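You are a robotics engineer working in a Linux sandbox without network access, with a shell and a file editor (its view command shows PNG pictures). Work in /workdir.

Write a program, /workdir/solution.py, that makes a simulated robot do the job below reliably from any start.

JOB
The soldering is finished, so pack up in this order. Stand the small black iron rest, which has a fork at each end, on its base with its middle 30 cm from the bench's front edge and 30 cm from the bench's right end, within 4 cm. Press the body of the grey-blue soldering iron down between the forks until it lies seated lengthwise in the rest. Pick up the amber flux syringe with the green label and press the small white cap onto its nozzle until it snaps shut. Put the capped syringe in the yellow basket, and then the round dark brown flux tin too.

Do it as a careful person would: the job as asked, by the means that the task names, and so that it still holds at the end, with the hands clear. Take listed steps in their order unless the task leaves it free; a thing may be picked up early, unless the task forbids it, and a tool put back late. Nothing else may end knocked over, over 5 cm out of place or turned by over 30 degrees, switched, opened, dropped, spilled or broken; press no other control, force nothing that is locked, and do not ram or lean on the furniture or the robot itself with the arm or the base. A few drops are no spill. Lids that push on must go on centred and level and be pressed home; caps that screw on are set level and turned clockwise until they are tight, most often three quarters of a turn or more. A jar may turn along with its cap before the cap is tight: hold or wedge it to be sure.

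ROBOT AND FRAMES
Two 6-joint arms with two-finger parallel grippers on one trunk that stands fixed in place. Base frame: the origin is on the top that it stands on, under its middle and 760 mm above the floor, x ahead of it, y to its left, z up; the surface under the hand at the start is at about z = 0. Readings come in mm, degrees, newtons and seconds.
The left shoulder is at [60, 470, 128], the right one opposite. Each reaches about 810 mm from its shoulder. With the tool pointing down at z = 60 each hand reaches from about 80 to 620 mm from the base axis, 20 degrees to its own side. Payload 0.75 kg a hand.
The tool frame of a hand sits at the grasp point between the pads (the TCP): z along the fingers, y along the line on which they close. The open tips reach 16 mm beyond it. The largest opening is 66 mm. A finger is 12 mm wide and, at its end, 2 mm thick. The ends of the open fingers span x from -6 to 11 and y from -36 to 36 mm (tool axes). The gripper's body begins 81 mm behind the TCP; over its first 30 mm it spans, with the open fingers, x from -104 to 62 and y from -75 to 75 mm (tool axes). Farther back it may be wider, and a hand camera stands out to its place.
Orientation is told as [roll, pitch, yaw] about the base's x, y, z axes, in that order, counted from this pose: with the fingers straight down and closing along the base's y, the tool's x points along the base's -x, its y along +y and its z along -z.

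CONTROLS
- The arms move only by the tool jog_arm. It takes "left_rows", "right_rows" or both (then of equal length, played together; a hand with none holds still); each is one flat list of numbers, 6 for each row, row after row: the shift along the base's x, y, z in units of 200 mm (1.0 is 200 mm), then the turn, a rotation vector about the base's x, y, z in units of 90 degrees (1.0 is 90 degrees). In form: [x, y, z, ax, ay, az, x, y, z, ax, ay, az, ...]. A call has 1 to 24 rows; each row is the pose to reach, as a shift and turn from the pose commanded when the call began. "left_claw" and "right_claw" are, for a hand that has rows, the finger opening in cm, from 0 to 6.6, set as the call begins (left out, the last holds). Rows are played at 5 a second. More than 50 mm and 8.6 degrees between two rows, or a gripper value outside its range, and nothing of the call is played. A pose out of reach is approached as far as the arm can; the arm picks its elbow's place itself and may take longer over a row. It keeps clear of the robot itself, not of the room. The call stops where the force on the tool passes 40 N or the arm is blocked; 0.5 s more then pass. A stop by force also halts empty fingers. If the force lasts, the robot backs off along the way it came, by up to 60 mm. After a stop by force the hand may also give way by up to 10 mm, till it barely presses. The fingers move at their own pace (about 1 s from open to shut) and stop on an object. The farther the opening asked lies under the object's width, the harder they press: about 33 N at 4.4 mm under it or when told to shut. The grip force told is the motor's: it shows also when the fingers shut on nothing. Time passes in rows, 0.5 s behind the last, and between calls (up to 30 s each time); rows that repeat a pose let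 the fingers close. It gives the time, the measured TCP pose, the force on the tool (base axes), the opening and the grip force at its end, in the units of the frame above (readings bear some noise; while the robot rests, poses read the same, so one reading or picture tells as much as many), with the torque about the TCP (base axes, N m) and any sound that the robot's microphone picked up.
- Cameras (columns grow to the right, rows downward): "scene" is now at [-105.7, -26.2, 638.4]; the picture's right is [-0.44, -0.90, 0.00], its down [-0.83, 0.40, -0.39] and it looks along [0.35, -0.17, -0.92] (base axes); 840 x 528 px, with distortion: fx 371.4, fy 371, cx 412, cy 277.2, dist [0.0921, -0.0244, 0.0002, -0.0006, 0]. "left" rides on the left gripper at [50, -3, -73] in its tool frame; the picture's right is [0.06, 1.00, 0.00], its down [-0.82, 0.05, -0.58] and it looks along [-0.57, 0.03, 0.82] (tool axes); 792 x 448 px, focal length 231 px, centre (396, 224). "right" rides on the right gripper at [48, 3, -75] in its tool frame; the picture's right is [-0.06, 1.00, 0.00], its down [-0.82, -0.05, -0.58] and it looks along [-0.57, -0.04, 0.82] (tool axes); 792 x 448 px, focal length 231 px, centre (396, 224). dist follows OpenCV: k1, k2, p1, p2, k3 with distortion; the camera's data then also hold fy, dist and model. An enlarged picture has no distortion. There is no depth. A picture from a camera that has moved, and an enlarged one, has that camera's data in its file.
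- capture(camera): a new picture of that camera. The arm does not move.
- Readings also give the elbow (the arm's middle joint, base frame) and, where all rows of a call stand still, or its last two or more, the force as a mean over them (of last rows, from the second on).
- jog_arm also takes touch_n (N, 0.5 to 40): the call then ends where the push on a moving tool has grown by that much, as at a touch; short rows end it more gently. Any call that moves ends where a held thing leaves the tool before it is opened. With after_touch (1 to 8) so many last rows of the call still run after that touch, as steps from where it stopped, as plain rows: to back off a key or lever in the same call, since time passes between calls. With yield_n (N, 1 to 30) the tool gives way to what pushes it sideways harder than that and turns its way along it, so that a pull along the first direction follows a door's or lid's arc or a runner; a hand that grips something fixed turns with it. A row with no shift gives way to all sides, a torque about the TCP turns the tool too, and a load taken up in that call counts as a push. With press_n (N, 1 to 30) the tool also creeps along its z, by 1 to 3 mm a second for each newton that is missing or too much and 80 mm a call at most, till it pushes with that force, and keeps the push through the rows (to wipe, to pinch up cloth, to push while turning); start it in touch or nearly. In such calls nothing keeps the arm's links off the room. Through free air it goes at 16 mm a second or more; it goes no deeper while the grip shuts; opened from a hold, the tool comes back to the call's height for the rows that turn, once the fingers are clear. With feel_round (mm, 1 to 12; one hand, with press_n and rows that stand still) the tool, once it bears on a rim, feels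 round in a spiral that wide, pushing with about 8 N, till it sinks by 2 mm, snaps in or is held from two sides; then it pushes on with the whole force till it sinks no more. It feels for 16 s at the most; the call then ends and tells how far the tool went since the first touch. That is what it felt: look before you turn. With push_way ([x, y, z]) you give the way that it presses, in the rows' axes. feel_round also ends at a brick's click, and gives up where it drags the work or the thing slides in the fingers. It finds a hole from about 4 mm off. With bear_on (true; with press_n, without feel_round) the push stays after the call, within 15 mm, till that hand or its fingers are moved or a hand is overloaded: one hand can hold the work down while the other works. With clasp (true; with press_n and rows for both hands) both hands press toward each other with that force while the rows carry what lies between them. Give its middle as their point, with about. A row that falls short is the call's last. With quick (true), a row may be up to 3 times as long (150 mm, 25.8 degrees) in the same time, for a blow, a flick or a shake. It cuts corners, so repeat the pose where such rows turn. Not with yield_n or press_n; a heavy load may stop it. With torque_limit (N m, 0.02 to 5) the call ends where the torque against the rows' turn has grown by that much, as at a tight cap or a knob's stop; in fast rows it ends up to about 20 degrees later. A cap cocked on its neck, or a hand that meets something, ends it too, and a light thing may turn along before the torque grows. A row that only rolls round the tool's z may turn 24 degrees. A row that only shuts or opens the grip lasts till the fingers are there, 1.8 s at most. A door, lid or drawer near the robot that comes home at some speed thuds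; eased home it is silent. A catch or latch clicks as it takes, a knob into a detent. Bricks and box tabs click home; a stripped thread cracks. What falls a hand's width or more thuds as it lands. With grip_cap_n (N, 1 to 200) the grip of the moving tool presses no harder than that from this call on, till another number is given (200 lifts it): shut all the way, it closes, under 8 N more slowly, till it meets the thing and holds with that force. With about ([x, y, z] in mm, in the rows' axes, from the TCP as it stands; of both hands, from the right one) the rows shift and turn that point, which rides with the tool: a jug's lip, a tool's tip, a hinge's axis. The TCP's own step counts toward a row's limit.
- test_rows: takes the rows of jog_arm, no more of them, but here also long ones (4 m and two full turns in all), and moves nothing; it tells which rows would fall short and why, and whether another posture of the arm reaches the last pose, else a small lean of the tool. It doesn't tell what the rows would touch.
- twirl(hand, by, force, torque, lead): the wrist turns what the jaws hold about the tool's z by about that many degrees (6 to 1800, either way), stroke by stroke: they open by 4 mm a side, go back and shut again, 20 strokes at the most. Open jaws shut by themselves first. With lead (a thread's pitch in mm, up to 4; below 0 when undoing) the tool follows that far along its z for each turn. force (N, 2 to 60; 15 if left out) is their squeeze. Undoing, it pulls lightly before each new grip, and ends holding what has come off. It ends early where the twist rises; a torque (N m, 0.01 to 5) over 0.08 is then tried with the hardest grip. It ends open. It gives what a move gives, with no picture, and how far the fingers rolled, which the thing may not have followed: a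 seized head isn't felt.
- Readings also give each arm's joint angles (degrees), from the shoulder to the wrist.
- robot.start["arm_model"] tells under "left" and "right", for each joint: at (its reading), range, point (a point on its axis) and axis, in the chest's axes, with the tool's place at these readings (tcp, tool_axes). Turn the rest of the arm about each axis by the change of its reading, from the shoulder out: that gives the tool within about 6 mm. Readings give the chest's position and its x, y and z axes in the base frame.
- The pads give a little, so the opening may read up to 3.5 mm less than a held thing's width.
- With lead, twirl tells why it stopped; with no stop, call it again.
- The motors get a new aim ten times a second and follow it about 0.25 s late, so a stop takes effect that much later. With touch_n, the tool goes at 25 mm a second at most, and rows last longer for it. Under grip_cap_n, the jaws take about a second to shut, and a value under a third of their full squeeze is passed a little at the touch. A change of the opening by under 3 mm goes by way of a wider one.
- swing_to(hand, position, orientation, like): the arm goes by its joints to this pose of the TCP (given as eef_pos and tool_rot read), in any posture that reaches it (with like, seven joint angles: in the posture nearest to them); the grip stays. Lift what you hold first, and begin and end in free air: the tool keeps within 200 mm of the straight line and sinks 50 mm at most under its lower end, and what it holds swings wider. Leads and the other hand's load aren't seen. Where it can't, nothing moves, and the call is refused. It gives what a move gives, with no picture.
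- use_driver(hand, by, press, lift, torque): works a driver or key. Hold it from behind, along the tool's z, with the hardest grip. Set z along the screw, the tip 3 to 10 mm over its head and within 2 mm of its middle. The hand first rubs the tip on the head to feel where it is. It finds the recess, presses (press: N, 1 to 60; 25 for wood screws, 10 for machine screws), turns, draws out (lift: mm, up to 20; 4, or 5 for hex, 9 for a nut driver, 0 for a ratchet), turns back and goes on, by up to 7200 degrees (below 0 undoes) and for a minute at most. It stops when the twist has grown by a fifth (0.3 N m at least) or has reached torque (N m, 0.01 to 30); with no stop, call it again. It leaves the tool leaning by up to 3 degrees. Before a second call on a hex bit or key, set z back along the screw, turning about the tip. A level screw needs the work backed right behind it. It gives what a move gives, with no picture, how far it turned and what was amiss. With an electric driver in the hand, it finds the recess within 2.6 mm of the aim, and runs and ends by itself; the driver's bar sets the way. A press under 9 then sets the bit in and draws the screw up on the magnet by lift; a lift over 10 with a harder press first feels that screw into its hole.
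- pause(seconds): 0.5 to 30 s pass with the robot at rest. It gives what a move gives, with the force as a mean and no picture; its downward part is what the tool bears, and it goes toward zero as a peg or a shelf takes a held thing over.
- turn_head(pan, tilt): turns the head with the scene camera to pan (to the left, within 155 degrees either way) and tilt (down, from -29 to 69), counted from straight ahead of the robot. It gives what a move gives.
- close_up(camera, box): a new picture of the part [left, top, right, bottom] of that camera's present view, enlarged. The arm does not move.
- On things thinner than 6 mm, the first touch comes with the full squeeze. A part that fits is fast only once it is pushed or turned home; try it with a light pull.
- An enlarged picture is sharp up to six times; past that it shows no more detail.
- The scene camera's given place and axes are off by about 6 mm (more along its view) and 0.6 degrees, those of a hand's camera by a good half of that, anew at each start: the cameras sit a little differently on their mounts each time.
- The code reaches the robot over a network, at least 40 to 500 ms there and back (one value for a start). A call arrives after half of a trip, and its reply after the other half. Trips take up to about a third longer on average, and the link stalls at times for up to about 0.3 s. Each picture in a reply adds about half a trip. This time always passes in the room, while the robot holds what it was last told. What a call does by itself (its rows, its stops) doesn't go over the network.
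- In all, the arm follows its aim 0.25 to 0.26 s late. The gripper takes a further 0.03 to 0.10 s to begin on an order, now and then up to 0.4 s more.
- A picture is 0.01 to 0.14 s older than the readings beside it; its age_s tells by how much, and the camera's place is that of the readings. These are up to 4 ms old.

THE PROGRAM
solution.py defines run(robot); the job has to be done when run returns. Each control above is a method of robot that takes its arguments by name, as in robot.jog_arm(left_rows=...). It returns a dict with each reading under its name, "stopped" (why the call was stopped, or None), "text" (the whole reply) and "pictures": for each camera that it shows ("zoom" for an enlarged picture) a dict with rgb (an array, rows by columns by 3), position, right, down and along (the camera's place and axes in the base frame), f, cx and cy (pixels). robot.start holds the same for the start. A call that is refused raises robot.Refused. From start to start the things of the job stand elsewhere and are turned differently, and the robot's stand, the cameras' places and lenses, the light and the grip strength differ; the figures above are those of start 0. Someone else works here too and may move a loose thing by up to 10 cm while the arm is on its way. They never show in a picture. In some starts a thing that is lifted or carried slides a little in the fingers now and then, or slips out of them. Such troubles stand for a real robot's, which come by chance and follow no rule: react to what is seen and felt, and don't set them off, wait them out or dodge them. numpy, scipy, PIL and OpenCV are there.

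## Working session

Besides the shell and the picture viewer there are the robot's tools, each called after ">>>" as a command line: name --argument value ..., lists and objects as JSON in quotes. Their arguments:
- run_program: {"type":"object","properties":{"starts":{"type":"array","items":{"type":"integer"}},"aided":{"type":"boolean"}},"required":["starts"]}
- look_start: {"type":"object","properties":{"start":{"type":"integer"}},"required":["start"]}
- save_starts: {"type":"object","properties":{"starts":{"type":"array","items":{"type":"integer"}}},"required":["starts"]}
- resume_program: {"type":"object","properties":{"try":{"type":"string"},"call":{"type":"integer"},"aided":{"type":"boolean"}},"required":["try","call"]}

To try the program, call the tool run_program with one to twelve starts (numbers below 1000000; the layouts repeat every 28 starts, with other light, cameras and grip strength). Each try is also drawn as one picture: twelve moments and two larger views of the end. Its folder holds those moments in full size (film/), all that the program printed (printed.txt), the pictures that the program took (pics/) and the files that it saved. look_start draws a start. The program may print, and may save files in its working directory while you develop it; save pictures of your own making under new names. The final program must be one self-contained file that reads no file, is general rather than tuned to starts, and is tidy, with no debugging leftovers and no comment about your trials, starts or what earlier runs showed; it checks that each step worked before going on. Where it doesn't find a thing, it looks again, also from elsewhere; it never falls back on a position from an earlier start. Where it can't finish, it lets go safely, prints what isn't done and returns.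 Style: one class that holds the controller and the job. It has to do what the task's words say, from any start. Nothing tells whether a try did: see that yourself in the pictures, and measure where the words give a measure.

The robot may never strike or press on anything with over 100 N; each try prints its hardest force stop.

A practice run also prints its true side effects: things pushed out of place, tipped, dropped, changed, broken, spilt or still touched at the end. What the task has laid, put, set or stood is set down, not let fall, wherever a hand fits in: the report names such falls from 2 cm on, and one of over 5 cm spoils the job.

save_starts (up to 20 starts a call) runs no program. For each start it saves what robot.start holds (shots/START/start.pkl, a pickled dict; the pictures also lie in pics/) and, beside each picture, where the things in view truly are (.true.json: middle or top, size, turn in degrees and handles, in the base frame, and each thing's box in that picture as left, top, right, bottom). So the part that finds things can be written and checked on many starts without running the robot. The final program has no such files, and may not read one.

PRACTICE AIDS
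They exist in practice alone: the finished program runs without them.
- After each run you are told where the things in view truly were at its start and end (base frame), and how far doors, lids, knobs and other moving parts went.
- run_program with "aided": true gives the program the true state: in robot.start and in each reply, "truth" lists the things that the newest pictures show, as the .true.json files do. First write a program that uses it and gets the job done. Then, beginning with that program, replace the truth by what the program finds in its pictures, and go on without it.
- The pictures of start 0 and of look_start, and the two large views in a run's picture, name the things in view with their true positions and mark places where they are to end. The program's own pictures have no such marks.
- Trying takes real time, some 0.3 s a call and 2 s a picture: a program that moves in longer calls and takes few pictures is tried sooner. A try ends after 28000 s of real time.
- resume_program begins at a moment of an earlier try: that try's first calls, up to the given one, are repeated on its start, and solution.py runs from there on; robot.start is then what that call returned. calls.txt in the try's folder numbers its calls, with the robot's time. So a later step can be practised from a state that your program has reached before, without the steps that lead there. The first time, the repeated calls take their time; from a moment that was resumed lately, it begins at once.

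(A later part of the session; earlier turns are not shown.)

>>> run_program --starts '[96,97,98,99,100,101,102,103,104,105,106,107]'

```text
start 96: the program ran to its end; ended at 1425 s after 705 calls; force stops 0; side effects: none; picture: runs/031_start96/film.png
truly, at the start (base frame, mm): soldering iron rest middle [356.0, -120.0, 14.0], turned 156.0 degrees; cordless soldering iron middle [30.0, -203.0, 9.0], turned 109.0 degrees; iron rest top [351.0, -118.0, 18.0], turned 156.0 degrees; flux syringe middle [121.0, -166.0, 9.0], turned -81.0 degrees; yellow basket middle [275.0, 120.0, 47.0], turned -90.0 degrees; burnt flux tin middle [227.0, -50.0, 5.0], turned -172.0 degrees; yellow tester screwdriver middle [408.0, 471.0, 9.0], turned 40.0 degrees; power bank button middle [364.0, -395.0, 19.0], slid to -0.0 (shut 0.0, open 2.0); green precision screwdriver middle [475.0, 421.0, 10.0], turned -6.0 degrees; yellow precision screwdriver middle [471.0, 465.0, 10.0], turned -156.0 degrees; black SIM tray middle [461.0, 480.0, 3.0], turned 118.0 degrees; thin grey flex strip middle [470.0, 400.0, 3.0], turned -16.0 degrees; wireless power bank middle [445.0, -370.0, 9.0], turned -90.0 degrees; blue rear housing middle [426.0, 590.0, 10.0], turned 48.0 degrees; silver SIM tray middle [512.0, 437.0, 3.0], turned -134.0 degrees; blue repair mat middle [499.0, 473.0, 5.0], turned -90.0 degrees
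truly, at the end (base frame, mm): soldering iron rest middle [233.0, -219.0, 14.0], turned 126.0 degrees; cordless soldering iron middle [229.0, -215.0, 30.0], turned 126.0 degrees; iron rest top [229.0, -215.0, 18.0], turned 126.0 degrees; flux syringe middle [113.0, -122.0, 9.0], turned -108.0 degrees; yellow basket middle [275.0, 120.0, 47.0], turned -90.0 degrees; burnt flux tin middle [227.0, -50.0, 5.0], turned -172.0 degrees; red opened phone middle [260.0, 300.0, 4.0], turned 0.0 degrees; charging board middle [280.0, -370.0, 3.0], turned -90.0 degrees; long tweezers middle [294.0, 196.0, 98.0], turned -92.0 degrees; power bank button middle [364.0, -395.0, 19.0], slid to -0.0 (shut 0.0, open 2.0); yellow tester screwdriver middle [408.0, 471.0, 9.0], turned 40.0 degrees; dark rubber block middle [276.0, 116.0, 101.0], turned -87.0 degrees; charger power button middle [427.0, -282.0, 25.0], slid to -0.0 (shut 0.0, open 2.0); wireless power bank middle [445.0, -370.0, 9.0], turned -90.0 degrees; swab carton middle [282.0, 110.0, 49.0], turned -93.0 degrees; green precision screwdriver middle [475.0, 421.0, 10.0], turned -6.0 degrees
truly, parts that move: power bank button slides from 0 (shut) to 2 (open) mm: -0 at the start, -0 to -0 on the way, -0 at the end; charger power button slides from 0 (shut) to 2 (open) mm: -0 at the start, -0 to -0 on the way, -0 at the end; soldering iron power button slides from 0 (shut) to 2 (open) mm: -0 at the start, -0 to -0 on the way, -0 at the end; hot plate dial turns from -50 (shut) to 50 (open) degrees: -50 at the start, -50 to -50 on the way, -50 at the end; hot plate power button slides from 0 (shut) to 2 (open) mm: -0 at the start, -0 to -0 on the way, -0 at the end; charger lid turns from 0 (shut) to 105 (open) degrees: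 -0 at the start, -0 to -0 on the way, -0 at the end; left phone screw turns from 0 (shut) to 1080 (open) degrees: 1080 at the start, 1080 to 1080 on the way, 1080 at the end
Looking again, because there is no room for the syringe in the basket
Looking again, because there is no room for the syringe in the basket
Looking again, because there is no room for the syringe in the basket
Looking again, because there is no room for the syringe in the basket
Looking again, because there is no room for the syringe in the basket
Looking again, because there is no room for the syringe in the basket
Looking again, because there is no room for the syringe in the basket
Looking again, because there is no room for the syringe in the basket
Looking again, because there is no room for the syringe in the basket
Looking again, because there is no room for the syringe in the basket
Looking again, because there is no room for the syringe in the basket
Looking again, because there is no room for the syringe in the basket
Looking again, because there is no room for the syringe in the basket
Looking again, because there is no room for the syringe in the basket
Looking again, because there is no room for the syringe in the basket
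Looking again, because there is no room for the syringe in the basket
Not done: stowing the syringe, stowing the tin

start 97: the program ran to its end; ended at 1454 s after 676 calls; force stops 0; side effects: none; picture: runs/031_start97/film.png
truly, at the start (base frame, mm): soldering iron rest middle [346.0, -102.0, 14.0], turned 15.0 degrees; repair bench top [294.0, 118.0, 0.0], turned -90.0 degrees; cordless soldering iron middle [21.0, -273.0, 9.0], turned -47.0 degrees; iron rest top [352.0, -100.0, 18.0], turned 15.0 degrees; flux syringe middle [121.0, -166.0, 9.0], turned -81.0 degrees; yellow basket middle [274.0, 120.0, 47.0], turned -90.0 degrees; burnt flux tin middle [56.0, 81.0, 5.0], turned -177.0 degrees; yellow tester screwdriver middle [408.0, 471.0, 9.0], turned 40.0 degrees; green precision screwdriver middle [475.0, 421.0, 10.0], turned -6.0 degrees; yellow precision screwdriver middle [471.0, 465.0, 10.0], turned -156.0 degrees; charger power button middle [427.0, -282.0, 25.0], slid to -0.0 (shut 0.0, open 2.0); black SIM tray middle [461.0, 480.0, 3.0], turned 118.0 degrees; power bank button middle [364.0, -395.0, 19.0], slid to -0.0 (shut 0.0, open 2.0); thin grey flex strip middle [470.0, 400.0, 3.0], turned -16.0 degrees; blue rear housing middle [426.0, 590.0, 10.0], turned 48.0 degrees; charging board middle [280.0, -370.0, 3.0], turned -90.0 degrees
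truly, at the end (base frame, mm): soldering iron rest middle [235.0, -221.0, 14.0], turned 21.0 degrees; cordless soldering iron middle [243.0, -219.0, 27.0], turned 21.0 degrees; iron rest top [241.0, -218.0, 18.0], turned 21.0 degrees; flux syringe middle [112.0, -117.0, 9.0], turned -103.0 degrees; yellow basket middle [274.0, 120.0, 47.0], turned -90.0 degrees; burnt flux tin middle [56.0, 81.0, 5.0], turned -177.0 degrees; charging board middle [280.0, -370.0, 3.0], turned -90.0 degrees; soldering iron power button middle [180.0, -243.0, 36.0], slid to -0.0 (shut 0.0, open 2.0); red opened phone middle [260.0, 300.0, 4.0], turned 0.0 degrees; long tweezers middle [294.0, 196.0, 98.0], turned -92.0 degrees; power bank button middle [364.0, -395.0, 19.0], slid to -0.0 (shut 0.0, open 2.0); yellow tester screwdriver middle [408.0, 471.0, 9.0], turned 40.0 degrees; dark rubber block middle [276.0, 116.0, 101.0], turned -87.0 degrees; charger power button middle [427.0, -282.0, 25.0], slid to -0.0 (shut 0.0, open 2.0); wireless power bank middle [445.0, -370.0, 9.0], turned -90.0 degrees; swab carton middle [282.0, 110.0, 49.0], turned -93.0 degrees
truly, parts that move: charger power button slides from 0 (shut) to 2 (open) mm: -0 at the start, -0 to -0 on the way, -0 at the end; power bank button slides from 0 (shut) to 2 (open) mm: -0 at the start, -0 to -0 on the way, -0 at the end; soldering iron power button slides from 0 (shut) to 2 (open) mm: -0 at the start, -0 to -0 on the way, -0 at the end; hot plate dial turns from -50 (shut) to 50 (open) degrees: -50 at the start, -50 to -50 on the way, -50 at the end; hot plate power button slides from 0 (shut) to 2 (open) mm: -0 at the start, -0 to -0 on the way, -0 at the end; charger lid turns from 0 (shut) to 105 (open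) degrees: -0 at the start, -0 to -0 on the way, -0 at the end; right phone screw turns from 0 (shut) to 1080 (open) degrees: 1080 at the start, 1080 to 1080 on the way, 1080 at the end
Looking again, because the rest is not where it was
Looking again, because there is no room for the syringe in the basket
Looking again, because there is no room for the syringe in the basket
Looking again, because there is no room for the syringe in the basket
Looking again, because there is no room for the syringe in the basket
Looking again, because there is no room for the syringe in the basket
Looking again, because there is no room for the syringe in the basket
Looking again, because there is no room for the syringe in the basket
Looking again, because there is no room for the syringe in the basket
Looking again, because there is no room for the syringe in the basket
Looking again, because there is no room for the syringe in the basket
Looking again, because there is no room for the syringe in the basket
Looking again, because there is no room for the syringe in the basket
Looking again, because there is no room for the syringe in the basket
Looking again, because there is no room for the syringe in the basket
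Looking again, because there is no room for the syringe in the basket
Not done: stowing the syringe, stowing the tin

start 98: the program ran to its end; ended at 1696 s after 735 calls; force stops 0; side effects: none; picture: runs/031_start98/film.png
truly, at the start (base frame, mm): soldering iron rest middle [343.0, -214.0, 14.0], turned -179.0 degrees; cordless soldering iron middle [80.0, -343.0, 9.0], turned -172.0 degrees; iron rest top [337.0, -214.0, 18.0], turned -179.0 degrees; flux syringe middle [121.0, -216.0, 9.0], turned -81.0 degrees; yellow basket middle [275.0, 70.0, 47.0], turned -90.0 degrees; burnt flux tin middle [100.0, 39.0, 5.0], turned -4.0 degrees; power bank button middle [364.0, -445.0, 19.0], slid to -0.0 (shut 0.0, open 2.0); yellow tester screwdriver middle [408.0, 421.0, 9.0], turned 40.0 degrees; blue rear housing middle [426.0, 540.0, 10.0], turned 48.0 degrees; yellow precision screwdriver middle [471.0, 415.0, 10.0], turned -156.0 degrees; black SIM tray middle [461.0, 430.0, 3.0], turned 118.0 degrees; charging board middle [280.0, -420.0, 3.0], turned -90.0 degrees; green precision screwdriver middle [475.0, 371.0, 10.0], turned -6.0 degrees; black and silver mid-frame middle [500.0, 519.0, 5.0], turned -26.0 degrees; charger power button middle [427.0, -332.0, 25.0], slid to -0.0 (shut 0.0, open 2.0); wireless power bank middle [445.0, -420.0, 9.0], turned -90.0 degrees
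truly, at the end (base frame, mm): soldering iron rest middle [239.0, -273.0, 14.0], turned -164.0 degrees; cordless soldering iron middle [228.0, -277.0, 27.0], turned -164.0 degrees; iron rest top [233.0, -274.0, 18.0], turned -164.0 degrees; flux syringe middle [89.0, -146.0, 9.0], turned -112.0 degrees; yellow basket middle [275.0, 70.0, 47.0], turned -90.0 degrees; burnt flux tin middle [100.0, 39.0, 5.0], turned -4.0 degrees; soldering iron power button middle [293.0, -258.0, 36.0], slid to -0.0 (shut 0.0, open 2.0); charging board middle [280.0, -420.0, 3.0], turned -90.0 degrees; red opened phone middle [260.0, 250.0, 4.0], turned 0.0 degrees; power bank button middle [364.0, -445.0, 19.0], slid to -0.0 (shut 0.0, open 2.0); yellow tester screwdriver middle [408.0, 421.0, 9.0], turned 40.0 degrees; long tweezers middle [294.0, 146.0, 98.0], turned -92.0 degrees; charger power button middle [427.0, -332.0, 25.0], slid to -0.0 (shut 0.0, open 2.0); wireless power bank middle [445.0, -420.0, 9.0], turned -90.0 degrees; green precision screwdriver middle [475.0, 371.0, 10.0], turned -6.0 degrees; thin grey flex strip middle [470.0, 350.0, 3.0], turned -16.0 degrees
truly, parts that move: power bank button slides from 0 (shut) to 2 (open) mm: -0 at the start, -0 to -0 on the way, -0 at the end; charger power button slides from 0 (shut) to 2 (open) mm: -0 at the start, -0 to -0 on the way, -0 at the end; soldering iron power button slides from 0 (shut) to 2 (open) mm: -0 at the start, -0 to -0 on the way, -0 at the end; hot plate dial turns from -50 (shut) to 50 (open) degrees: -50 at the start, -50 to -50 on the way, -50 at the end; charger lid turns from 0 (shut) to 105 (open) degrees: -0 at the start, -0 to -0 on the way, -0 at the end; left phone screw turns from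 0 (shut) to 1080 (open) degrees: 1080 at the start, 1080 to 1080 on the way, 1080 at the end; hot plate power button slides from 0 (shut) to 2 (open) mm: -0 at the start, -0 to -0 on the way, -0 at the end
Looking again, because the left arm was stopped in row 8 (left hand): the held thing left the tool; the commanded pose is now the measured one
Looking again, because there is no room for the syringe in the basket
Looking again, because there is no room for the syringe in the basket
Looking again, because there is no room for the syringe in the basket
Looking again, because there is no room for the syringe in the basket
Looking again, because the load of the left hand has slipped
Looking again, because there is no room for the syringe in the basket
Looking again, because there is no room for the syringe in the basket
Looking again, because the left arm was stopped in row 8 (left hand): the held thing left the tool; the commanded pose is now the measured one
Looking again, because the right arm was stopped in row 4 (right hand): the held thing left the tool; the commanded pose is now the measured one
Looking again, because the right arm was stopped in row 4 (right hand): the held thing left the tool; the commanded pose is now the measured one
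Looking again, because there is no room for the syringe in the basket
Looking again, because there is no room for the syringe in the basket
Looking again, because there is no room for the syringe in the basket
Looking again, because there is no room for the syringe in the basket
Looking again, because there is no room for the syringe in the basket
Not done: stowing the syringe, stowing the tin

start 99: the program ran to its end; ended at 1283 s after 680 calls; force stops 0; side effects: none; picture: runs/031_start99/film.png
truly, at the start (base frame, mm): soldering iron rest middle [361.0, -247.0, 14.0], turned -77.0 degrees; repair bench top [294.0, 68.0, 0.0], turned -90.0 degrees; cordless soldering iron middle [33.0, -293.0, 9.0], turned -86.0 degrees; iron rest top [362.0, -253.0, 18.0], turned -77.0 degrees; flux syringe middle [121.0, -216.0, 9.0], turned -81.0 degrees; yellow basket middle [274.0, 70.0, 47.0], turned -90.0 degrees; burnt flux tin middle [115.0, -45.0, 5.0], turned 68.0 degrees; charger power button middle [427.0, -332.0, 25.0], slid to -0.0 (shut 0.0, open 2.0); power bank button middle [364.0, -445.0, 19.0], slid to -0.0 (shut 0.0, open 2.0); charging board middle [280.0, -420.0, 3.0], turned -90.0 degrees; charger lid middle [487.0, -299.0, 33.0], turned to -0.0 degrees (shut 0.0, open 105.0); wireless power bank middle [445.0, -420.0, 9.0], turned -90.0 degrees; battery charger middle [475.0, -300.0, 14.0], turned -90.0 degrees; yellow tester screwdriver middle [408.0, 421.0, 9.0], turned 40.0 degrees; blue rear housing middle [426.0, 540.0, 10.0], turned 48.0 degrees; battery charger plug middle [640.0, -380.0, 110.0], turned -90.0 degrees
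truly, at the end (base frame, mm): soldering iron rest middle [237.0, -269.0, 14.0], turned -77.0 degrees; cordless soldering iron middle [239.0, -279.0, 27.0], turned -77.0 degrees; iron rest top [238.0, -275.0, 18.0], turned -77.0 degrees; flux syringe middle [113.0, -143.0, 9.0], turned -80.0 degrees; yellow basket middle [274.0, 70.0, 47.0], turned -90.0 degrees; burnt flux tin middle [115.0, -45.0, 5.0], turned 68.0 degrees; charging board middle [280.0, -420.0, 3.0], turned -90.0 degrees; soldering iron power button middle [224.0, -213.0, 36.0], slid to -0.0 (shut 0.0, open 2.0); red opened phone middle [260.0, 250.0, 4.0], turned 0.0 degrees; power bank button middle [364.0, -445.0, 19.0], slid to -0.0 (shut 0.0, open 2.0); yellow tester screwdriver middle [408.0, 421.0, 9.0], turned 40.0 degrees; long tweezers middle [294.0, 146.0, 98.0], turned -92.0 degrees; charger power button middle [427.0, -332.0, 25.0], slid to -0.0 (shut 0.0, open 2.0); wireless power bank middle [445.0, -420.0, 9.0], turned -90.0 degrees; green precision screwdriver middle [475.0, 371.0, 10.0], turned -6.0 degrees; charger lid middle [487.0, -299.0, 33.0], turned to -0.0 degrees (shut 0.0, open 105.0)
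truly, parts that move: charger power button slides from 0 (shut) to 2 (open) mm: -0 at the start, -0 to -0 on the way, -0 at the end; power bank button slides from 0 (shut) to 2 (open) mm: -0 at the start, -0 to -0 on the way, -0 at the end; charger lid turns from 0 (shut) to 105 (open) degrees: -0 at the start, -0 to -0 on the way, -0 at the end; soldering iron power button slides from 0 (shut) to 2 (open) mm: -0 at the start, -0 to -0 on the way, -0 at the end; hot plate dial turns from -50 (shut) to 50 (open) degrees: -50 at the start, -50 to -50 on the way, -50 at the end; hot plate power button slides from 0 (shut) to 2 (open) mm: -0 at the start, -0 to -0 on the way, -0 at the end
Looking again, because the rest is not where it was
Looking again, because there is no room for the syringe in the basket
Looking again, because there is no room for the syringe in the basket
Looking again, because there is no room for the syringe in the basket
Looking again, because there is no room for the syringe in the basket
Looking again, because there is no room for the syringe in the basket
Looking again, because there is no room for the syringe in the basket
Looking again, because there is no room for the syringe in the basket
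Looking again, because there is no room for the syringe in the basket
Looking again, because there is no room for the syringe in the basket
Looking again, because there is no room for the syringe in the basket
Looking again, because there is no room for the syringe in the basket
Looking again, because there is no room for the syringe in the basket
Looking again, because there is no room for the syringe in the basket
Looking again, because there is no room for the syringe in the basket
Looking again, because there is no room for the syringe in the basket
Not done: stowing the syringe, stowing the tin

start 100: the program ran to its end; ended at 1533 s after 695 calls; force stops 0; side effects: none; picture: runs/031_start100/film.png
truly, at the start (base frame, mm): soldering iron rest middle [379.0, -169.0, 14.0], turned -104.0 degrees; cordless soldering iron middle [31.0, -301.0, 9.0], turned -76.0 degrees; iron rest top [378.0, -175.0, 18.0], turned -104.0 degrees; flux syringe middle [121.0, -216.0, 9.0], turned -81.0 degrees; yellow basket middle [274.0, 70.0, 47.0], turned -90.0 degrees; burnt flux tin middle [115.0, -62.0, 5.0], turned -54.0 degrees; power bank button middle [364.0, -445.0, 19.0], slid to -0.0 (shut 0.0, open 2.0); charger power button middle [427.0, -332.0, 25.0], slid to -0.0 (shut 0.0, open 2.0); wireless power bank middle [445.0, -420.0, 9.0], turned -90.0 degrees; yellow tester screwdriver middle [408.0, 421.0, 9.0], turned 40.0 degrees; blue rear housing middle [426.0, 540.0, 10.0], turned 48.0 degrees; black SIM tray middle [461.0, 430.0, 3.0], turned 118.0 degrees; yellow precision screwdriver middle [471.0, 415.0, 10.0], turned -156.0 degrees; charger lid middle [487.0, -299.0, 33.0], turned to -0.0 degrees (shut 0.0, open 105.0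); battery charger plug middle [640.0, -380.0, 110.0], turned -90.0 degrees; green precision screwdriver middle [475.0, 371.0, 10.0], turned -6.0 degrees
truly, at the end (base frame, mm): soldering iron rest middle [235.0, -269.0, 14.0], turned -105.0 degrees; cordless soldering iron middle [233.0, -279.0, 27.0], turned -104.0 degrees; iron rest top [234.0, -275.0, 18.0], turned -105.0 degrees; flux syringe middle [63.0, -142.0, 9.0], turned -129.0 degrees; yellow basket middle [274.0, 70.0, 47.0], turned -90.0 degrees; burnt flux tin middle [115.0, -62.0, 5.0], turned -54.0 degrees; charging board middle [280.0, -420.0, 3.0], turned -90.0 degrees; soldering iron power button middle [249.0, -214.0, 36.0], slid to -0.0 (shut 0.0, open 2.0); red opened phone middle [260.0, 250.0, 4.0], turned 0.0 degrees; power bank button middle [364.0, -445.0, 19.0], slid to -0.0 (shut 0.0, open 2.0); yellow tester screwdriver middle [408.0, 421.0, 9.0], turned 40.0 degrees; long tweezers middle [294.0, 146.0, 98.0], turned -92.0 degrees; charger power button middle [427.0, -332.0, 25.0], slid to -0.0 (shut 0.0, open 2.0); wireless power bank middle [445.0, -420.0, 9.0], turned -90.0 degrees; green precision screwdriver middle [475.0, 371.0, 10.0], turned -6.0 degrees; charger lid middle [487.0, -299.0, 33.0], turned to -0.0 degrees (shut 0.0, open 105.0)
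truly, parts that move: power bank button slides from 0 (shut) to 2 (open) mm: -0 at the start, -0 to -0 on the way, -0 at the end; charger power button slides from 0 (shut) to 2 (open) mm: -0 at the start, -0 to -0 on the way, -0 at the end; charger lid turns from 0 (shut) to 105 (open) degrees: -0 at the start, -0 to -0 on the way, -0 at the end; soldering iron power button slides from 0 (shut) to 2 (open) mm: -0 at the start, -0 to -0 on the way, -0 at the end; hot plate dial turns from -50 (shut) to 50 (open) degrees: -50 at the start, -50 to -50 on the way, -50 at the end; hot plate power button slides from 0 (shut) to 2 (open) mm: -0 at the start, -0 to -0 on the way, -0 at the end
Looking again, because there is no room for the syringe in the basket
Looking again, because there is no room for the syringe in the basket
Looking again, because there is no room for the syringe in the basket
Looking again, because the left arm was stopped in row 8 (left hand): the held thing left the tool; the commanded pose is now the measured one
Looking again, because there is no room for the syringe in the basket
Looking again, because there is no room for the syringe in the basket
Looking again, because there is no room for the syringe in the basket
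Looking again, because the load of the left hand has slipped
Looking again, because the load of the left hand has slipped
Looking again, because there is no room for the syringe in the basket
Looking again, because there is no room for the syringe in the basket
Looking again, because there is no room for the syringe in the basket
Looking again, because there is no room for the syringe in the basket
Looking again, because there is no room for the syringe in the basket
Looking again, because there is no room for the syringe in the basket
Looking again, because there is no room for the syringe in the basket
Not done: stowing the syringe, stowing the tin

start 101: the program ran to its end; ended at 1956 s after 723 calls; force stops 0; side effects: none; picture: runs/031_start101/film.png
truly, at the start (base frame, mm): soldering iron rest middle [262.0, -200.0, 14.0], turned 33.0 degrees; repair bench top [194.0, 17.0, 0.0], turned -90.0 degrees; cordless soldering iron middle [-82.0, -306.0, 9.0], turned 77.0 degrees; iron rest top [267.0, -197.0, 18.0], turned 33.0 degrees; flux syringe middle [21.0, -266.0, 9.0], turned -81.0 degrees; yellow basket middle [174.0, 20.0, 47.0], turned -90.0 degrees; burnt flux tin middle [-90.0, -126.0, 5.0], turned -91.0 degrees; charger power button middle [327.0, -382.0, 25.0], slid to -0.0 (shut 0.0, open 2.0); black and silver mid-frame middle [399.0, 469.0, 5.0], turned -26.0 degrees; blue rear housing middle [326.0, 490.0, 10.0], turned 48.0 degrees; short blue charging board middle [424.0, 526.0, 4.0], turned 121.0 degrees; green antenna board middle [435.0, 513.0, 3.0], turned 6.0 degrees; volume key middle [417.0, 408.0, 3.0], turned 86.0 degrees; charger lid middle [387.0, -349.0, 33.0], turned to -0.0 degrees (shut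 0.0, open 105.0); grey SIM reader board middle [438.0, 538.0, 5.0], turned -39.0 degrees; red camera cover middle [487.0, 470.0, 8.0], turned 88.0 degrees
truly, at the end (base frame, mm): soldering iron rest middle [136.0, -306.0, 14.0], turned 123.0 degrees; cordless soldering iron middle [132.0, -299.0, 27.0], turned 122.0 degrees; iron rest top [133.0, -301.0, 18.0], turned 123.0 degrees; flux syringe middle [-83.0, 104.0, 10.0], turned 99.0 degrees; yellow basket middle [174.0, 20.0, 47.0], turned -90.0 degrees; burnt flux tin middle [-90.0, -126.0, 5.0], turned -91.0 degrees; soldering iron power button middle [168.0, -356.0, 36.0], slid to -0.0 (shut 0.0, open 2.0); yellow tester screwdriver middle [308.0, 371.0, 9.0], turned 40.0 degrees; charger power button middle [327.0, -382.0, 25.0], slid to -0.0 (shut 0.0, open 2.0); power bank button middle [264.0, -495.0, 19.0], slid to -0.0 (shut 0.0, open 2.0); charger lid middle [387.0, -349.0, 33.0], turned to -0.0 degrees (shut 0.0, open 105.0); green precision screwdriver middle [375.0, 321.0, 10.0], turned -6.0 degrees; charging board middle [180.0, -470.0, 3.0], turned -90.0 degrees; battery charger middle [375.0, -350.0, 14.0], turned -90.0 degrees; black SIM tray middle [361.0, 380.0, 3.0], turned 118.0 degrees; yellow precision screwdriver middle [371.0, 365.0, 10.0], turned -156.0 degrees
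truly, parts that move: charger power button slides from 0 (shut) to 2 (open) mm: -0 at the start, -0 to -0 on the way, -0 at the end; charger lid turns from 0 (shut) to 105 (open) degrees: -0 at the start, -0 to -0 on the way, -0 at the end; hot plate dial turns from -50 (shut) to 50 (open) degrees: -50 at the start, -50 to -50 on the way, -50 at the end; hot plate power button slides from 0 (shut) to 2 (open) mm: -0 at the start, -0 to -0 on the way, -0 at the end; soldering iron power button slides from 0 (shut) to 2 (open) mm: -0 at the start, -0 to -0 on the way, -0 at the end; power bank button slides from 0 (shut) to 2 (open) mm: -0 at the start, -0 to -0 on the way, -0 at the end
Looking again, because there is no room for the syringe in the basket
Looking again, because the left hand has no clear way
Looking again, because there is no room for the syringe in the basket
Looking again, because there is no room for the syringe in the basket
Looking again, because there is no room for the syringe in the basket
Looking again, because there is no room for the syringe in the basket
Looking again, because there is no room for the syringe in the basket
Looking again, because there is no room for the syringe in the basket
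Looking again, because there is no room for the syringe in the basket
Looking again, because there is no room for the syringe in the basket
Looking again, because there is no room for the syringe in the basket
Looking again, because the left arm was stopped in row 8 (left hand): the held thing left the tool; the commanded pose is now the measured one
Looking again, because the right hand missed its grip
Looking again, because the right hand missed its grip
Looking again, because there is no room for the syringe in the basket
Looking again, because there is no room for the syringe in the basket
Not done: stowing the syringe, stowing the tin

start 102: the program ran to its end; ended at 880 s after 610 calls; force stops 0; side effects: none; picture: runs/031_start102/film.png
truly, at the start (base frame, mm): soldering iron rest middle [352.0, -129.0, 14.0], turned 148.0 degrees; repair bench top [294.0, 117.0, 0.0], turned -90.0 degrees; cordless soldering iron middle [22.0, -292.0, 9.0], turned -167.0 degrees; iron rest top [347.0, -126.0, 18.0], turned 148.0 degrees; flux syringe middle [121.0, -166.0, 9.0], turned -81.0 degrees; yellow basket middle [275.0, 120.0, 47.0], turned -90.0 degrees; burnt flux tin middle [116.0, 50.0, 5.0], turned -77.0 degrees; power bank button middle [364.0, -395.0, 19.0], slid to -0.0 (shut 0.0, open 2.0); yellow tester screwdriver middle [408.0, 471.0, 9.0], turned 40.0 degrees; charging board middle [280.0, -370.0, 3.0], turned -90.0 degrees; charger power button middle [427.0, -282.0, 25.0], slid to -0.0 (shut 0.0, open 2.0); wireless power bank middle [445.0, -370.0, 9.0], turned -90.0 degrees; green precision screwdriver middle [475.0, 421.0, 10.0], turned -6.0 degrees; black SIM tray middle [461.0, 480.0, 3.0], turned 118.0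 degrees; long tweezers middle [294.0, 196.0, 98.0], turned -92.0 degrees; blue rear housing middle [426.0, 590.0, 10.0], turned 48.0 degrees
truly, at the end (base frame, mm): soldering iron rest middle [237.0, -222.0, 14.0], turned 134.0 degrees; repair bench top [294.0, 117.0, 0.0], turned -90.0 degrees; cordless soldering iron middle [63.0, -387.0, 9.0], turned -156.0 degrees; iron rest top [233.0, -218.0, 18.0], turned 134.0 degrees; flux syringe middle [121.0, -166.0, 9.0], turned -81.0 degrees; yellow basket middle [275.0, 120.0, 47.0], turned -90.0 degrees; burnt flux tin middle [116.0, 50.0, 5.0], turned -77.0 degrees; charging board middle [280.0, -370.0, 3.0], turned -90.0 degrees; red opened phone middle [260.0, 300.0, 4.0], turned 0.0 degrees; soldering iron power button middle [125.0, -359.0, 18.0], slid to -0.0 (shut 0.0, open 2.0); long tweezers middle [294.0, 196.0, 98.0], turned -92.0 degrees; power bank button middle [364.0, -395.0, 19.0], slid to -0.0 (shut 0.0, open 2.0); yellow tester screwdriver middle [408.0, 471.0, 9.0], turned 40.0 degrees; dark rubber block middle [276.0, 116.0, 101.0], turned -87.0 degrees; blue pry tool middle [255.0, 144.0, 9.0], turned -90.0 degrees; charger power button middle [427.0, -282.0, 25.0], slid to -0.0 (shut 0.0, open 2.0)
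truly, parts that move: power bank button slides from 0 (shut) to 2 (open) mm: -0 at the start, -0 to -0 on the way, -0 at the end; charger power button slides from 0 (shut) to 2 (open) mm: -0 at the start, -0 to -0 on the way, -0 at the end; left phone screw turns from 0 (shut) to 1080 (open) degrees: 1080 at the start, 1080 to 1080 on the way, 1080 at the end; soldering iron power button slides from 0 (shut) to 2 (open) mm: -0 at the start, -0 to -0 on the way, -0 at the end; hot plate dial turns from -50 (shut) to 50 (open) degrees: -50 at the start, -50 to -50 on the way, -50 at the end; hot plate power button slides from 0 (shut) to 2 (open) mm: -0 at the start, -0 to -0 on the way, -0 at the end; charger lid turns from 0 (shut) to 105 (open) degrees: -0 at the start, -0 to -0 on the way, -0 at the end; right phone screw turns from 0 (shut) to 1080 (open) degrees: 1080 at the start, 1080 to 1080 on the way, 1080 at the end
Looking again, because the iron is not where it was
Looking again, because the iron cannot be found
Looking again, because the iron cannot be found
Looking again, because the iron cannot be found
Looking again, because the iron cannot be found
Looking again, because the iron cannot be found
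Looking again, because the iron cannot be found
Looking again, because the iron cannot be found
Looking again, because the iron cannot be found
Looking again, because the iron cannot be found
Looking again, because the iron cannot be found
Looking again, because the iron cannot be found
Looking again, because the iron cannot be found
Looking again, because the iron cannot be found
Looking again, because the iron cannot be found
Looking again, because the iron cannot be found
Not done: seating the iron, capping the syringe, stowing the syringe, stowing the tin

start 103: the program ran to its end; ended at 1469 s after 706 calls; force stops 0; side effects: none; picture: runs/031_start103/film.png
truly, at the start (base frame, mm): soldering iron rest middle [302.0, -125.0, 14.0], turned 67.0 degrees; repair bench top [294.0, 117.0, 0.0], turned -90.0 degrees; cordless soldering iron middle [110.0, -303.0, 9.0], turned -90.0 degrees; iron rest top [304.0, -119.0, 18.0], turned 67.0 degrees; flux syringe middle [121.0, -166.0, 9.0], turned -81.0 degrees; yellow basket middle [275.0, 120.0, 47.0], turned -90.0 degrees; burnt flux tin middle [2.0, -105.0, 5.0], turned 147.0 degrees; power bank button middle [364.0, -395.0, 19.0], slid to -0.0 (shut 0.0, open 2.0); yellow tester screwdriver middle [408.0, 471.0, 9.0], turned 40.0 degrees; charging board middle [280.0, -370.0, 3.0], turned -90.0 degrees; wireless power bank middle [445.0, -370.0, 9.0], turned -90.0 degrees; green precision screwdriver middle [475.0, 421.0, 10.0], turned -6.0 degrees; blue rear housing middle [426.0, 590.0, 10.0], turned 48.0 degrees; black SIM tray middle [461.0, 480.0, 3.0], turned 118.0 degrees; charger power button middle [427.0, -282.0, 25.0], slid to -0.0 (shut 0.0, open 2.0); yellow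 precision screwdriver middle [471.0, 465.0, 10.0], turned -156.0 degrees
truly, at the end (base frame, mm): soldering iron rest middle [236.0, -220.0, 14.0], turned 67.0 degrees; cordless soldering iron middle [237.0, -216.0, 27.0], turned 67.0 degrees; iron rest top [238.0, -214.0, 18.0], turned 67.0 degrees; flux syringe middle [166.0, -72.0, 9.0], turned 1.0 degrees; yellow basket middle [275.0, 120.0, 47.0], turned -90.0 degrees; burnt flux tin middle [2.0, -105.0, 5.0], turned 147.0 degrees; soldering iron power button middle [210.0, -278.0, 36.0], slid to -0.0 (shut 0.0, open 2.0); red opened phone middle [260.0, 300.0, 4.0], turned 0.0 degrees; charging board middle [280.0, -370.0, 3.0], turned -90.0 degrees; long tweezers middle [294.0, 196.0, 98.0], turned -92.0 degrees; power bank button middle [364.0, -395.0, 19.0], slid to -0.0 (shut 0.0, open 2.0); yellow tester screwdriver middle [408.0, 471.0, 9.0], turned 40.0 degrees; dark rubber block middle [276.0, 116.0, 101.0], turned -87.0 degrees; blue pry tool middle [255.0, 144.0, 9.0], turned -90.0 degrees; charger power button middle [427.0, -282.0, 25.0], slid to -0.0 (shut 0.0, open 2.0); wireless power bank middle [445.0, -370.0, 9.0], turned -90.0 degrees
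truly, parts that move: power bank button slides from 0 (shut) to 2 (open) mm: -0 at the start, -0 to -0 on the way, -0 at the end; charger power button slides from 0 (shut) to 2 (open) mm: -0 at the start, -0 to -0 on the way, -0 at the end; soldering iron power button slides from 0 (shut) to 2 (open) mm: -0 at the start, -0 to -0 on the way, -0 at the end; hot plate dial turns from -50 (shut) to 50 (open) degrees: -50 at the start, -50 to -50 on the way, -50 at the end; charger lid turns from 0 (shut) to 105 (open) degrees: -0 at the start, -0 to -0 on the way, -0 at the end; hot plate power button slides from 0 (shut) to 2 (open) mm: -0 at the start, -0 to -0 on the way, -0 at the end
Looking again, because the iron has pivoted in the fingers
Looking again, because the iron is not where it was
Looking again, because there is no room for the syringe in the basket
Looking again, because there is no room for the syringe in the basket
Looking again, because there is no room for the syringe in the basket
Looking again, because there is no room for the syringe in the basket
Looking again, because there is no room for the syringe in the basket
Looking again, because there is no room for the syringe in the basket
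Looking again, because there is no room for the syringe in the basket
Looking again, because there is no room for the syringe in the basket
Looking again, because there is no room for the syringe in the basket
Looking again, because there is no room for the syringe in the basket
Looking again, because there is no room for the syringe in the basket
Looking again, because there is no room for the syringe in the basket
Looking again, because there is no room for the syringe in the basket
Looking again, because there is no room for the syringe in the basket
Not done: stowing the syringe, stowing the tin

start 104: the program ran to its end; ended at 1346 s after 746 calls; force stops 0; side effects: none; picture: runs/031_start104/film.png
truly, at the start (base frame, mm): soldering iron rest middle [260.0, -164.0, 14.0], turned 89.0 degrees; cordless soldering iron middle [-29.0, -330.0, 9.0], turned 162.0 degrees; iron rest top [260.0, -158.0, 18.0], turned 89.0 degrees; flux syringe middle [71.0, -216.0, 9.0], turned -81.0 degrees; yellow basket middle [225.0, 70.0, 47.0], turned -90.0 degrees; burnt flux tin middle [-46.0, -128.0, 5.0], turned 50.0 degrees; power bank button middle [314.0, -445.0, 19.0], slid to -0.0 (shut 0.0, open 2.0); yellow tester screwdriver middle [358.0, 421.0, 9.0], turned 40.0 degrees; charger power button middle [377.0, -332.0, 25.0], slid to -0.0 (shut 0.0, open 2.0); blue rear housing middle [376.0, 540.0, 10.0], turned 48.0 degrees; wireless power bank middle [395.0, -420.0, 9.0], turned -90.0 degrees; charger lid middle [436.0, -299.0, 33.0], turned to -0.0 degrees (shut 0.0, open 105.0); black SIM tray middle [411.0, 430.0, 3.0], turned 118.0 degrees; green precision screwdriver middle [425.0, 371.0, 10.0], turned -6.0 degrees; yellow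 precision screwdriver middle [421.0, 415.0, 10.0], turned -156.0 degrees; charging board middle [230.0, -420.0, 3.0], turned -90.0 degrees
truly, at the end (base frame, mm): soldering iron rest middle [184.0, -274.0, 14.0], turned 119.0 degrees; cordless soldering iron middle [178.0, -264.0, 27.0], turned 119.0 degrees; iron rest top [181.0, -268.0, 18.0], turned 119.0 degrees; flux syringe middle [63.0, -167.0, 9.0], turned -106.0 degrees; yellow basket middle [225.0, 70.0, 47.0], turned -90.0 degrees; burnt flux tin middle [-46.0, -128.0, 5.0], turned 50.0 degrees; soldering iron power button middle [211.0, -323.0, 36.0], slid to -0.0 (shut 0.0, open 2.0); charging board middle [230.0, -420.0, 3.0], turned -90.0 degrees; yellow tester screwdriver middle [358.0, 421.0, 9.0], turned 40.0 degrees; power bank button middle [314.0, -445.0, 19.0], slid to -0.0 (shut 0.0, open 2.0); red opened phone middle [210.0, 250.0, 4.0], turned 0.0 degrees; charger power button middle [377.0, -332.0, 25.0], slid to -0.0 (shut 0.0, open 2.0); long tweezers middle [244.0, 146.0, 98.0], turned -92.0 degrees; green precision screwdriver middle [425.0, 371.0, 10.0], turned -6.0 degrees; wireless power bank middle [395.0, -420.0, 9.0], turned -90.0 degrees; charger lid middle [436.0, -299.0, 33.0], turned to -0.0 degrees (shut 0.0, open 105.0)
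truly, parts that move: power bank button slides from 0 (shut) to 2 (open) mm: -0 at the start, -0 to -0 on the way, -0 at the end; charger power button slides from 0 (shut) to 2 (open) mm: -0 at the start, -0 to -0 on the way, -0 at the end; charger lid turns from 0 (shut) to 105 (open) degrees: -0 at the start, -0 to -0 on the way, -0 at the end; soldering iron power button slides from 0 (shut) to 2 (open) mm: -0 at the start, -0 to -0 on the way, -0 at the end; hot plate dial turns from -50 (shut) to 50 (open) degrees: -50 at the start, -50 to -50 on the way, -50 at the end
Looking again, because there is no room for the syringe in the basket
Looking again, because there is no room for the syringe in the basket
Looking again, because there is no room for the syringe in the basket
Looking again, because there is no room for the syringe in the basket
Looking again, because there is no room for the syringe in the basket
Looking again, because there is no room for the syringe in the basket
Looking again, because there is no room for the syringe in the basket
Looking again, because there is no room for the syringe in the basket
Looking again, because there is no room for the syringe in the basket
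Looking again, because there is no room for the syringe in the basket
Looking again, because there is no room for the syringe in the basket
Looking again, because there is no room for the syringe in the basket
Looking again, because there is no room for the syringe in the basket
Looking again, because there is no room for the syringe in the basket
Looking again, because there is no room for the syringe in the basket
Looking again, because there is no room for the syringe in the basket
Not done: stowing the syringe, stowing the tin

start 105: the program ran to its end; ended at 1465 s after 771 calls; force stops 0; side effects: none; picture: runs/031_start105/film.png
truly, at the start (base frame, mm): soldering iron rest middle [317.0, -93.0, 14.0], turned 64.0 degrees; cordless soldering iron middle [0.0, -248.0, 9.0], turned -122.0 degrees; iron rest top [320.0, -88.0, 18.0], turned 64.0 degrees; flux syringe middle [121.0, -166.0, 9.0], turned -81.0 degrees; yellow basket middle [274.0, 120.0, 47.0], turned -90.0 degrees; burnt flux tin middle [37.0, 106.0, 5.0], turned -52.0 degrees; yellow tester screwdriver middle [408.0, 471.0, 9.0], turned 40.0 degrees; green precision screwdriver middle [475.0, 421.0, 10.0], turned -6.0 degrees; yellow precision screwdriver middle [471.0, 465.0, 10.0], turned -156.0 degrees; black SIM tray middle [461.0, 480.0, 3.0], turned 118.0 degrees; charger power button middle [427.0, -282.0, 25.0], slid to -0.0 (shut 0.0, open 2.0); power bank button middle [364.0, -395.0, 19.0], slid to -0.0 (shut 0.0, open 2.0); charging board middle [280.0, -370.0, 3.0], turned -90.0 degrees; thin grey flex strip middle [470.0, 400.0, 3.0], turned -16.0 degrees; blue rear housing middle [426.0, 590.0, 10.0], turned 48.0 degrees; silver SIM tray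 middle [512.0, 438.0, 3.0], turned -134.0 degrees
truly, at the end (base frame, mm): soldering iron rest middle [237.0, -223.0, 14.0], turned 63.0 degrees; cordless soldering iron middle [238.0, -220.0, 27.0], turned 64.0 degrees; iron rest top [240.0, -218.0, 18.0], turned 63.0 degrees; flux syringe middle [116.0, -118.0, 10.0], turned 166.0 degrees; yellow basket middle [274.0, 120.0, 47.0], turned -90.0 degrees; burnt flux tin middle [37.0, 106.0, 5.0], turned -52.0 degrees; soldering iron power button middle [208.0, -280.0, 36.0], slid to -0.0 (shut 0.0, open 2.0); charging board middle [280.0, -370.0, 3.0], turned -90.0 degrees; red opened phone middle [260.0, 300.0, 4.0], turned 0.0 degrees; long tweezers middle [294.0, 196.0, 98.0], turned -92.0 degrees; power bank button middle [364.0, -395.0, 19.0], slid to -0.0 (shut 0.0, open 2.0); yellow tester screwdriver middle [408.0, 471.0, 9.0], turned 40.0 degrees; dark rubber block middle [276.0, 116.0, 101.0], turned -87.0 degrees; charger power button middle [427.0, -282.0, 25.0], slid to -0.0 (shut 0.0, open 2.0); wireless power bank middle [445.0, -370.0, 9.0], turned -90.0 degrees; swab carton middle [282.0, 110.0, 49.0], turned -93.0 degrees
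truly, parts that move: charger power button slides from 0 (shut) to 2 (open) mm: -0 at the start, -0 to -0 on the way, -0 at the end; power bank button slides from 0 (shut) to 2 (open) mm: -0 at the start, -0 to -0 on the way, -0 at the end; soldering iron power button slides from 0 (shut) to 2 (open) mm: -0 at the start, -0 to -0 on the way, -0 at the end; hot plate dial turns from -50 (shut) to 50 (open) degrees: -50 at the start, -50 to -50 on the way, -50 at the end; charger lid turns from 0 (shut) to 105 (open) degrees: -0 at the start, -0 to -0 on the way, -0 at the end; left phone screw turns from 0 (shut) to 1080 (open) degrees: 1080 at the start, 1080 to 1080 on the way, 1080 at the end; hot plate power button slides from 0 (shut) to 2 (open) mm: -0 at the start, -0 to -0 on the way, -0 at the end
Looking again, because the left arm was stopped in row 8 (left hand): the held thing left the tool; the commanded pose is now the measured one
Looking again, because the right arm was stopped in row 4 (right hand): the held thing left the tool; the commanded pose is now the measured one
Looking again, because the left arm was stopped in row 9 (left hand): the held thing left the tool; the commanded pose is now the measured one
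Looking again, because there is no room for the syringe in the basket
Looking again, because there is no room for the syringe in the basket
Looking again, because there is no room for the syringe in the basket
Looking again, because there is no room for the syringe in the basket
Looking again, because there is no room for the syringe in the basket
Looking again, because there is no room for the syringe in the basket
Looking again, because there is no room for the syringe in the basket
Looking again, because there is no room for the syringe in the basket
Looking again, because there is no room for the syringe in the basket
Looking again, because there is no room for the syringe in the basket
Looking again, because there is no room for the syringe in the basket
Looking again, because the left arm was stopped in row 8 (left hand): the held thing left the tool; the commanded pose is now the measured one
Looking again, because there is no room for the syringe in the basket
Not done: stowing the syringe, stowing the tin

start 106: the program ran to its end; ended at 1632 s after 724 calls; force stops 0; side effects: none; picture: runs/031_start106/film.png
truly, at the start (base frame, mm): soldering iron rest middle [359.0, -136.0, 14.0], turned 21.0 degrees; repair bench top [294.0, 117.0, 0.0], turned -90.0 degrees; cordless soldering iron middle [5.0, -213.0, 9.0], turned 117.0 degrees; iron rest top [365.0, -134.0, 18.0], turned 21.0 degrees; flux syringe middle [121.0, -166.0, 9.0], turned -81.0 degrees; yellow basket middle [275.0, 120.0, 47.0], turned -90.0 degrees; burnt flux tin middle [96.0, 23.0, 5.0], turned -73.0 degrees; yellow tester screwdriver middle [408.0, 471.0, 9.0], turned 40.0 degrees; power bank button middle [364.0, -395.0, 19.0], slid to -0.0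 (shut 0.0, open 2.0); green precision screwdriver middle [475.0, 421.0, 10.0], turned -6.0 degrees; yellow precision screwdriver middle [471.0, 465.0, 10.0], turned -156.0 degrees; black SIM tray middle [461.0, 480.0, 3.0], turned 118.0 degrees; thin grey flex strip middle [470.0, 400.0, 3.0], turned -16.0 degrees; wireless power bank middle [445.0, -370.0, 9.0], turned -90.0 degrees; blue rear housing middle [426.0, 590.0, 10.0], turned 48.0 degrees; silver SIM tray middle [512.0, 437.0, 3.0], turned -134.0 degrees
truly, at the end (base frame, mm): soldering iron rest middle [236.0, -222.0, 14.0], turned 22.0 degrees; cordless soldering iron middle [241.0, -221.0, 27.0], turned 22.0 degrees; iron rest top [242.0, -220.0, 18.0], turned 22.0 degrees; flux syringe middle [140.0, -121.0, 9.0], turned -66.0 degrees; yellow basket middle [275.0, 120.0, 47.0], turned -90.0 degrees; burnt flux tin middle [96.0, 23.0, 5.0], turned -73.0 degrees; charging board middle [280.0, -370.0, 3.0], turned -90.0 degrees; red opened phone middle [260.0, 300.0, 4.0], turned 0.0 degrees; soldering iron power button middle [179.0, -247.0, 36.0], slid to -0.0 (shut 0.0, open 2.0); long tweezers middle [294.0, 196.0, 98.0], turned -92.0 degrees; power bank button middle [364.0, -395.0, 19.0], slid to -0.0 (shut 0.0, open 2.0); yellow tester screwdriver middle [408.0, 471.0, 9.0], turned 40.0 degrees; dark rubber block middle [276.0, 116.0, 101.0], turned -87.0 degrees; charger power button middle [427.0, -282.0, 25.0], slid to -0.0 (shut 0.0, open 2.0); wireless power bank middle [445.0, -370.0, 9.0], turned -90.0 degrees; swab carton middle [282.0, 110.0, 49.0], turned -93.0 degrees
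truly, parts that move: power bank button slides from 0 (shut) to 2 (open) mm: -0 at the start, -0 to -0 on the way, -0 at the end; charger power button slides from 0 (shut) to 2 (open) mm: -0 at the start, -0 to -0 on the way, -0 at the end; soldering iron power button slides from 0 (shut) to 2 (open) mm: -0 at the start, -0 to -0 on the way, -0 at the end; hot plate dial turns from -50 (shut) to 50 (open) degrees: -50 at the start, -50 to -50 on the way, -50 at the end; charger lid turns from 0 (shut) to 105 (open) degrees: -0 at the start, -0 to -0 on the way, -0 at the end; hot plate power button slides from 0 (shut) to 2 (open) mm: -0 at the start, -0 to -0 on the way, -0 at the end
Looking again, because there is no room for the syringe in the basket
Looking again, because there is no room for the syringe in the basket
Looking again, because there is no room for the syringe in the basket
Looking again, because there is no room for the syringe in the basket
Looking again, because there is no room for the syringe in the basket
Looking again, because there is no room for the syringe in the basket
Looking again, because there is no room for the syringe in the basket
Looking again, because there is no room for the syringe in the basket
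Looking again, because there is no room for the syringe in the basket
Looking again, because there is no room for the syringe in the basket
Looking again, because there is no room for the syringe in the basket
Looking again, because there is no room for the syringe in the basket
Looking again, because there is no room for the syringe in the basket
Looking again, because there is no room for the syringe in the basket
Looking again, because there is no room for the syringe in the basket
Looking again, because there is no room for the syringe in the basket
Not done: stowing the syringe, stowing the tin

start 107: the program ran to its end; ended at 1583 s after 735 calls; force stops 1, the hardest at 40 N; side effects: none; picture: runs/031_start107/film.png
truly, at the start (base frame, mm): soldering iron rest middle [307.0, -160.0, 14.0], turned 115.0 degrees; repair bench top [294.0, 67.0, 0.0], turned -90.0 degrees; cordless soldering iron middle [66.0, -293.0, 9.0], turned 0.0 degrees; iron rest top [305.0, -154.0, 18.0], turned 115.0 degrees; flux syringe middle [121.0, -216.0, 9.0], turned -81.0 degrees; yellow basket middle [275.0, 70.0, 47.0], turned -90.0 degrees; burnt flux tin middle [18.0, -113.0, 5.0], turned -63.0 degrees; power bank button middle [364.0, -445.0, 19.0], slid to -0.0 (shut 0.0, open 2.0); yellow tester screwdriver middle [408.0, 421.0, 9.0], turned 40.0 degrees; blue rear housing middle [426.0, 540.0, 10.0], turned 48.0 degrees; yellow precision screwdriver middle [471.0, 415.0, 10.0], turned -156.0 degrees; black SIM tray middle [461.0, 430.0, 3.0], turned 118.0 degrees; green precision screwdriver middle [475.0, 371.0, 10.0], turned -6.0 degrees; wireless power bank middle [445.0, -420.0, 9.0], turned -90.0 degrees; black and silver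 mid-frame middle [500.0, 519.0, 5.0], turned -26.0 degrees; charging board middle [280.0, -420.0, 3.0], turned -90.0 degrees
truly, at the end (base frame, mm): soldering iron rest middle [236.0, -269.0, 14.0], turned 114.0 degrees; cordless soldering iron middle [232.0, -260.0, 27.0], turned 114.0 degrees; iron rest top [234.0, -264.0, 18.0], turned 114.0 degrees; flux syringe middle [138.0, -146.0, 9.0], turned -53.0 degrees; yellow basket middle [275.0, 70.0, 47.0], turned -90.0 degrees; burnt flux tin middle [18.0, -113.0, 5.0], turned -63.0 degrees; soldering iron power button middle [259.0, -322.0, 36.0], slid to -0.0 (shut 0.0, open 2.0); charging board middle [280.0, -420.0, 3.0], turned -90.0 degrees; red opened phone middle [260.0, 250.0, 4.0], turned 0.0 degrees; power bank button middle [364.0, -445.0, 19.0], slid to -0.0 (shut 0.0, open 2.0); yellow tester screwdriver middle [408.0, 421.0, 9.0], turned 40.0 degrees; long tweezers middle [294.0, 146.0, 98.0], turned -92.0 degrees; charger power button middle [427.0, -332.0, 25.0], slid to -0.0 (shut 0.0, open 2.0); green precision screwdriver middle [475.0, 371.0, 10.0], turned -6.0 degrees; wireless power bank middle [445.0, -420.0, 9.0], turned -90.0 degrees; thin grey flex strip middle [470.0, 350.0, 3.0], turned -16.0 degrees
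truly, parts that move: power bank button slides from 0 (shut) to 2 (open) mm: -0 at the start, -0 to -0 on the way, -0 at the end; charger power button slides from 0 (shut) to 2 (open) mm: -0 at the start, -0 to -0 on the way, -0 at the end; hot plate power button slides from 0 (shut) to 2 (open) mm: -0 at the start, -0 to -0 on the way, -0 at the end; soldering iron power button slides from 0 (shut) to 2 (open) mm: -0 at the start, -0 to -0 on the way, -0 at the end; hot plate dial turns from -50 (shut) to 50 (open) degrees: -50 at the start, -50 to -50 on the way, -50 at the end; charger lid turns from 0 (shut) to 105 (open) degrees: -0 at the start, -0 to -0 on the way, -0 at the end; left phone screw turns from 0 (shut) to 1080 (open) degrees: 1080 at the start, 1080 to 1080 on the way, 1080 at the end
Looking again, because the right arm was stopped in row 5 (right hand): the force on the tool passed its limit at 40 N (the readings are from after the stop) (hand on the other arm); the commanded pose is now the measured one
Looking again, because there is no room for the syringe in the basket
Looking again, because there is no room for the syringe in the basket
Looking again, because there is no room for the syringe in the basket
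Looking again, because there is no room for the syringe in the basket
Looking again, because the load of the left hand has slipped
Looking again, because there is no room for the syringe in the basket
Looking again, because there is no room for the syringe in the basket
Looking again, because there is no room for the syringe in the basket
Looking again, because there is no room for the syringe in the basket
Looking again, because there is no room for the syringe in the basket
Looking again, because there is no room for the syringe in the basket
Looking again, because there is no room for the syringe in the basket
Looking again, because there is no room for the syringe in the basket
Looking again, because there is no room for the syringe in the basket
Looking again, because there is no room for the syringe in the basket
Not done: stowing the syringe, stowing the tin
```

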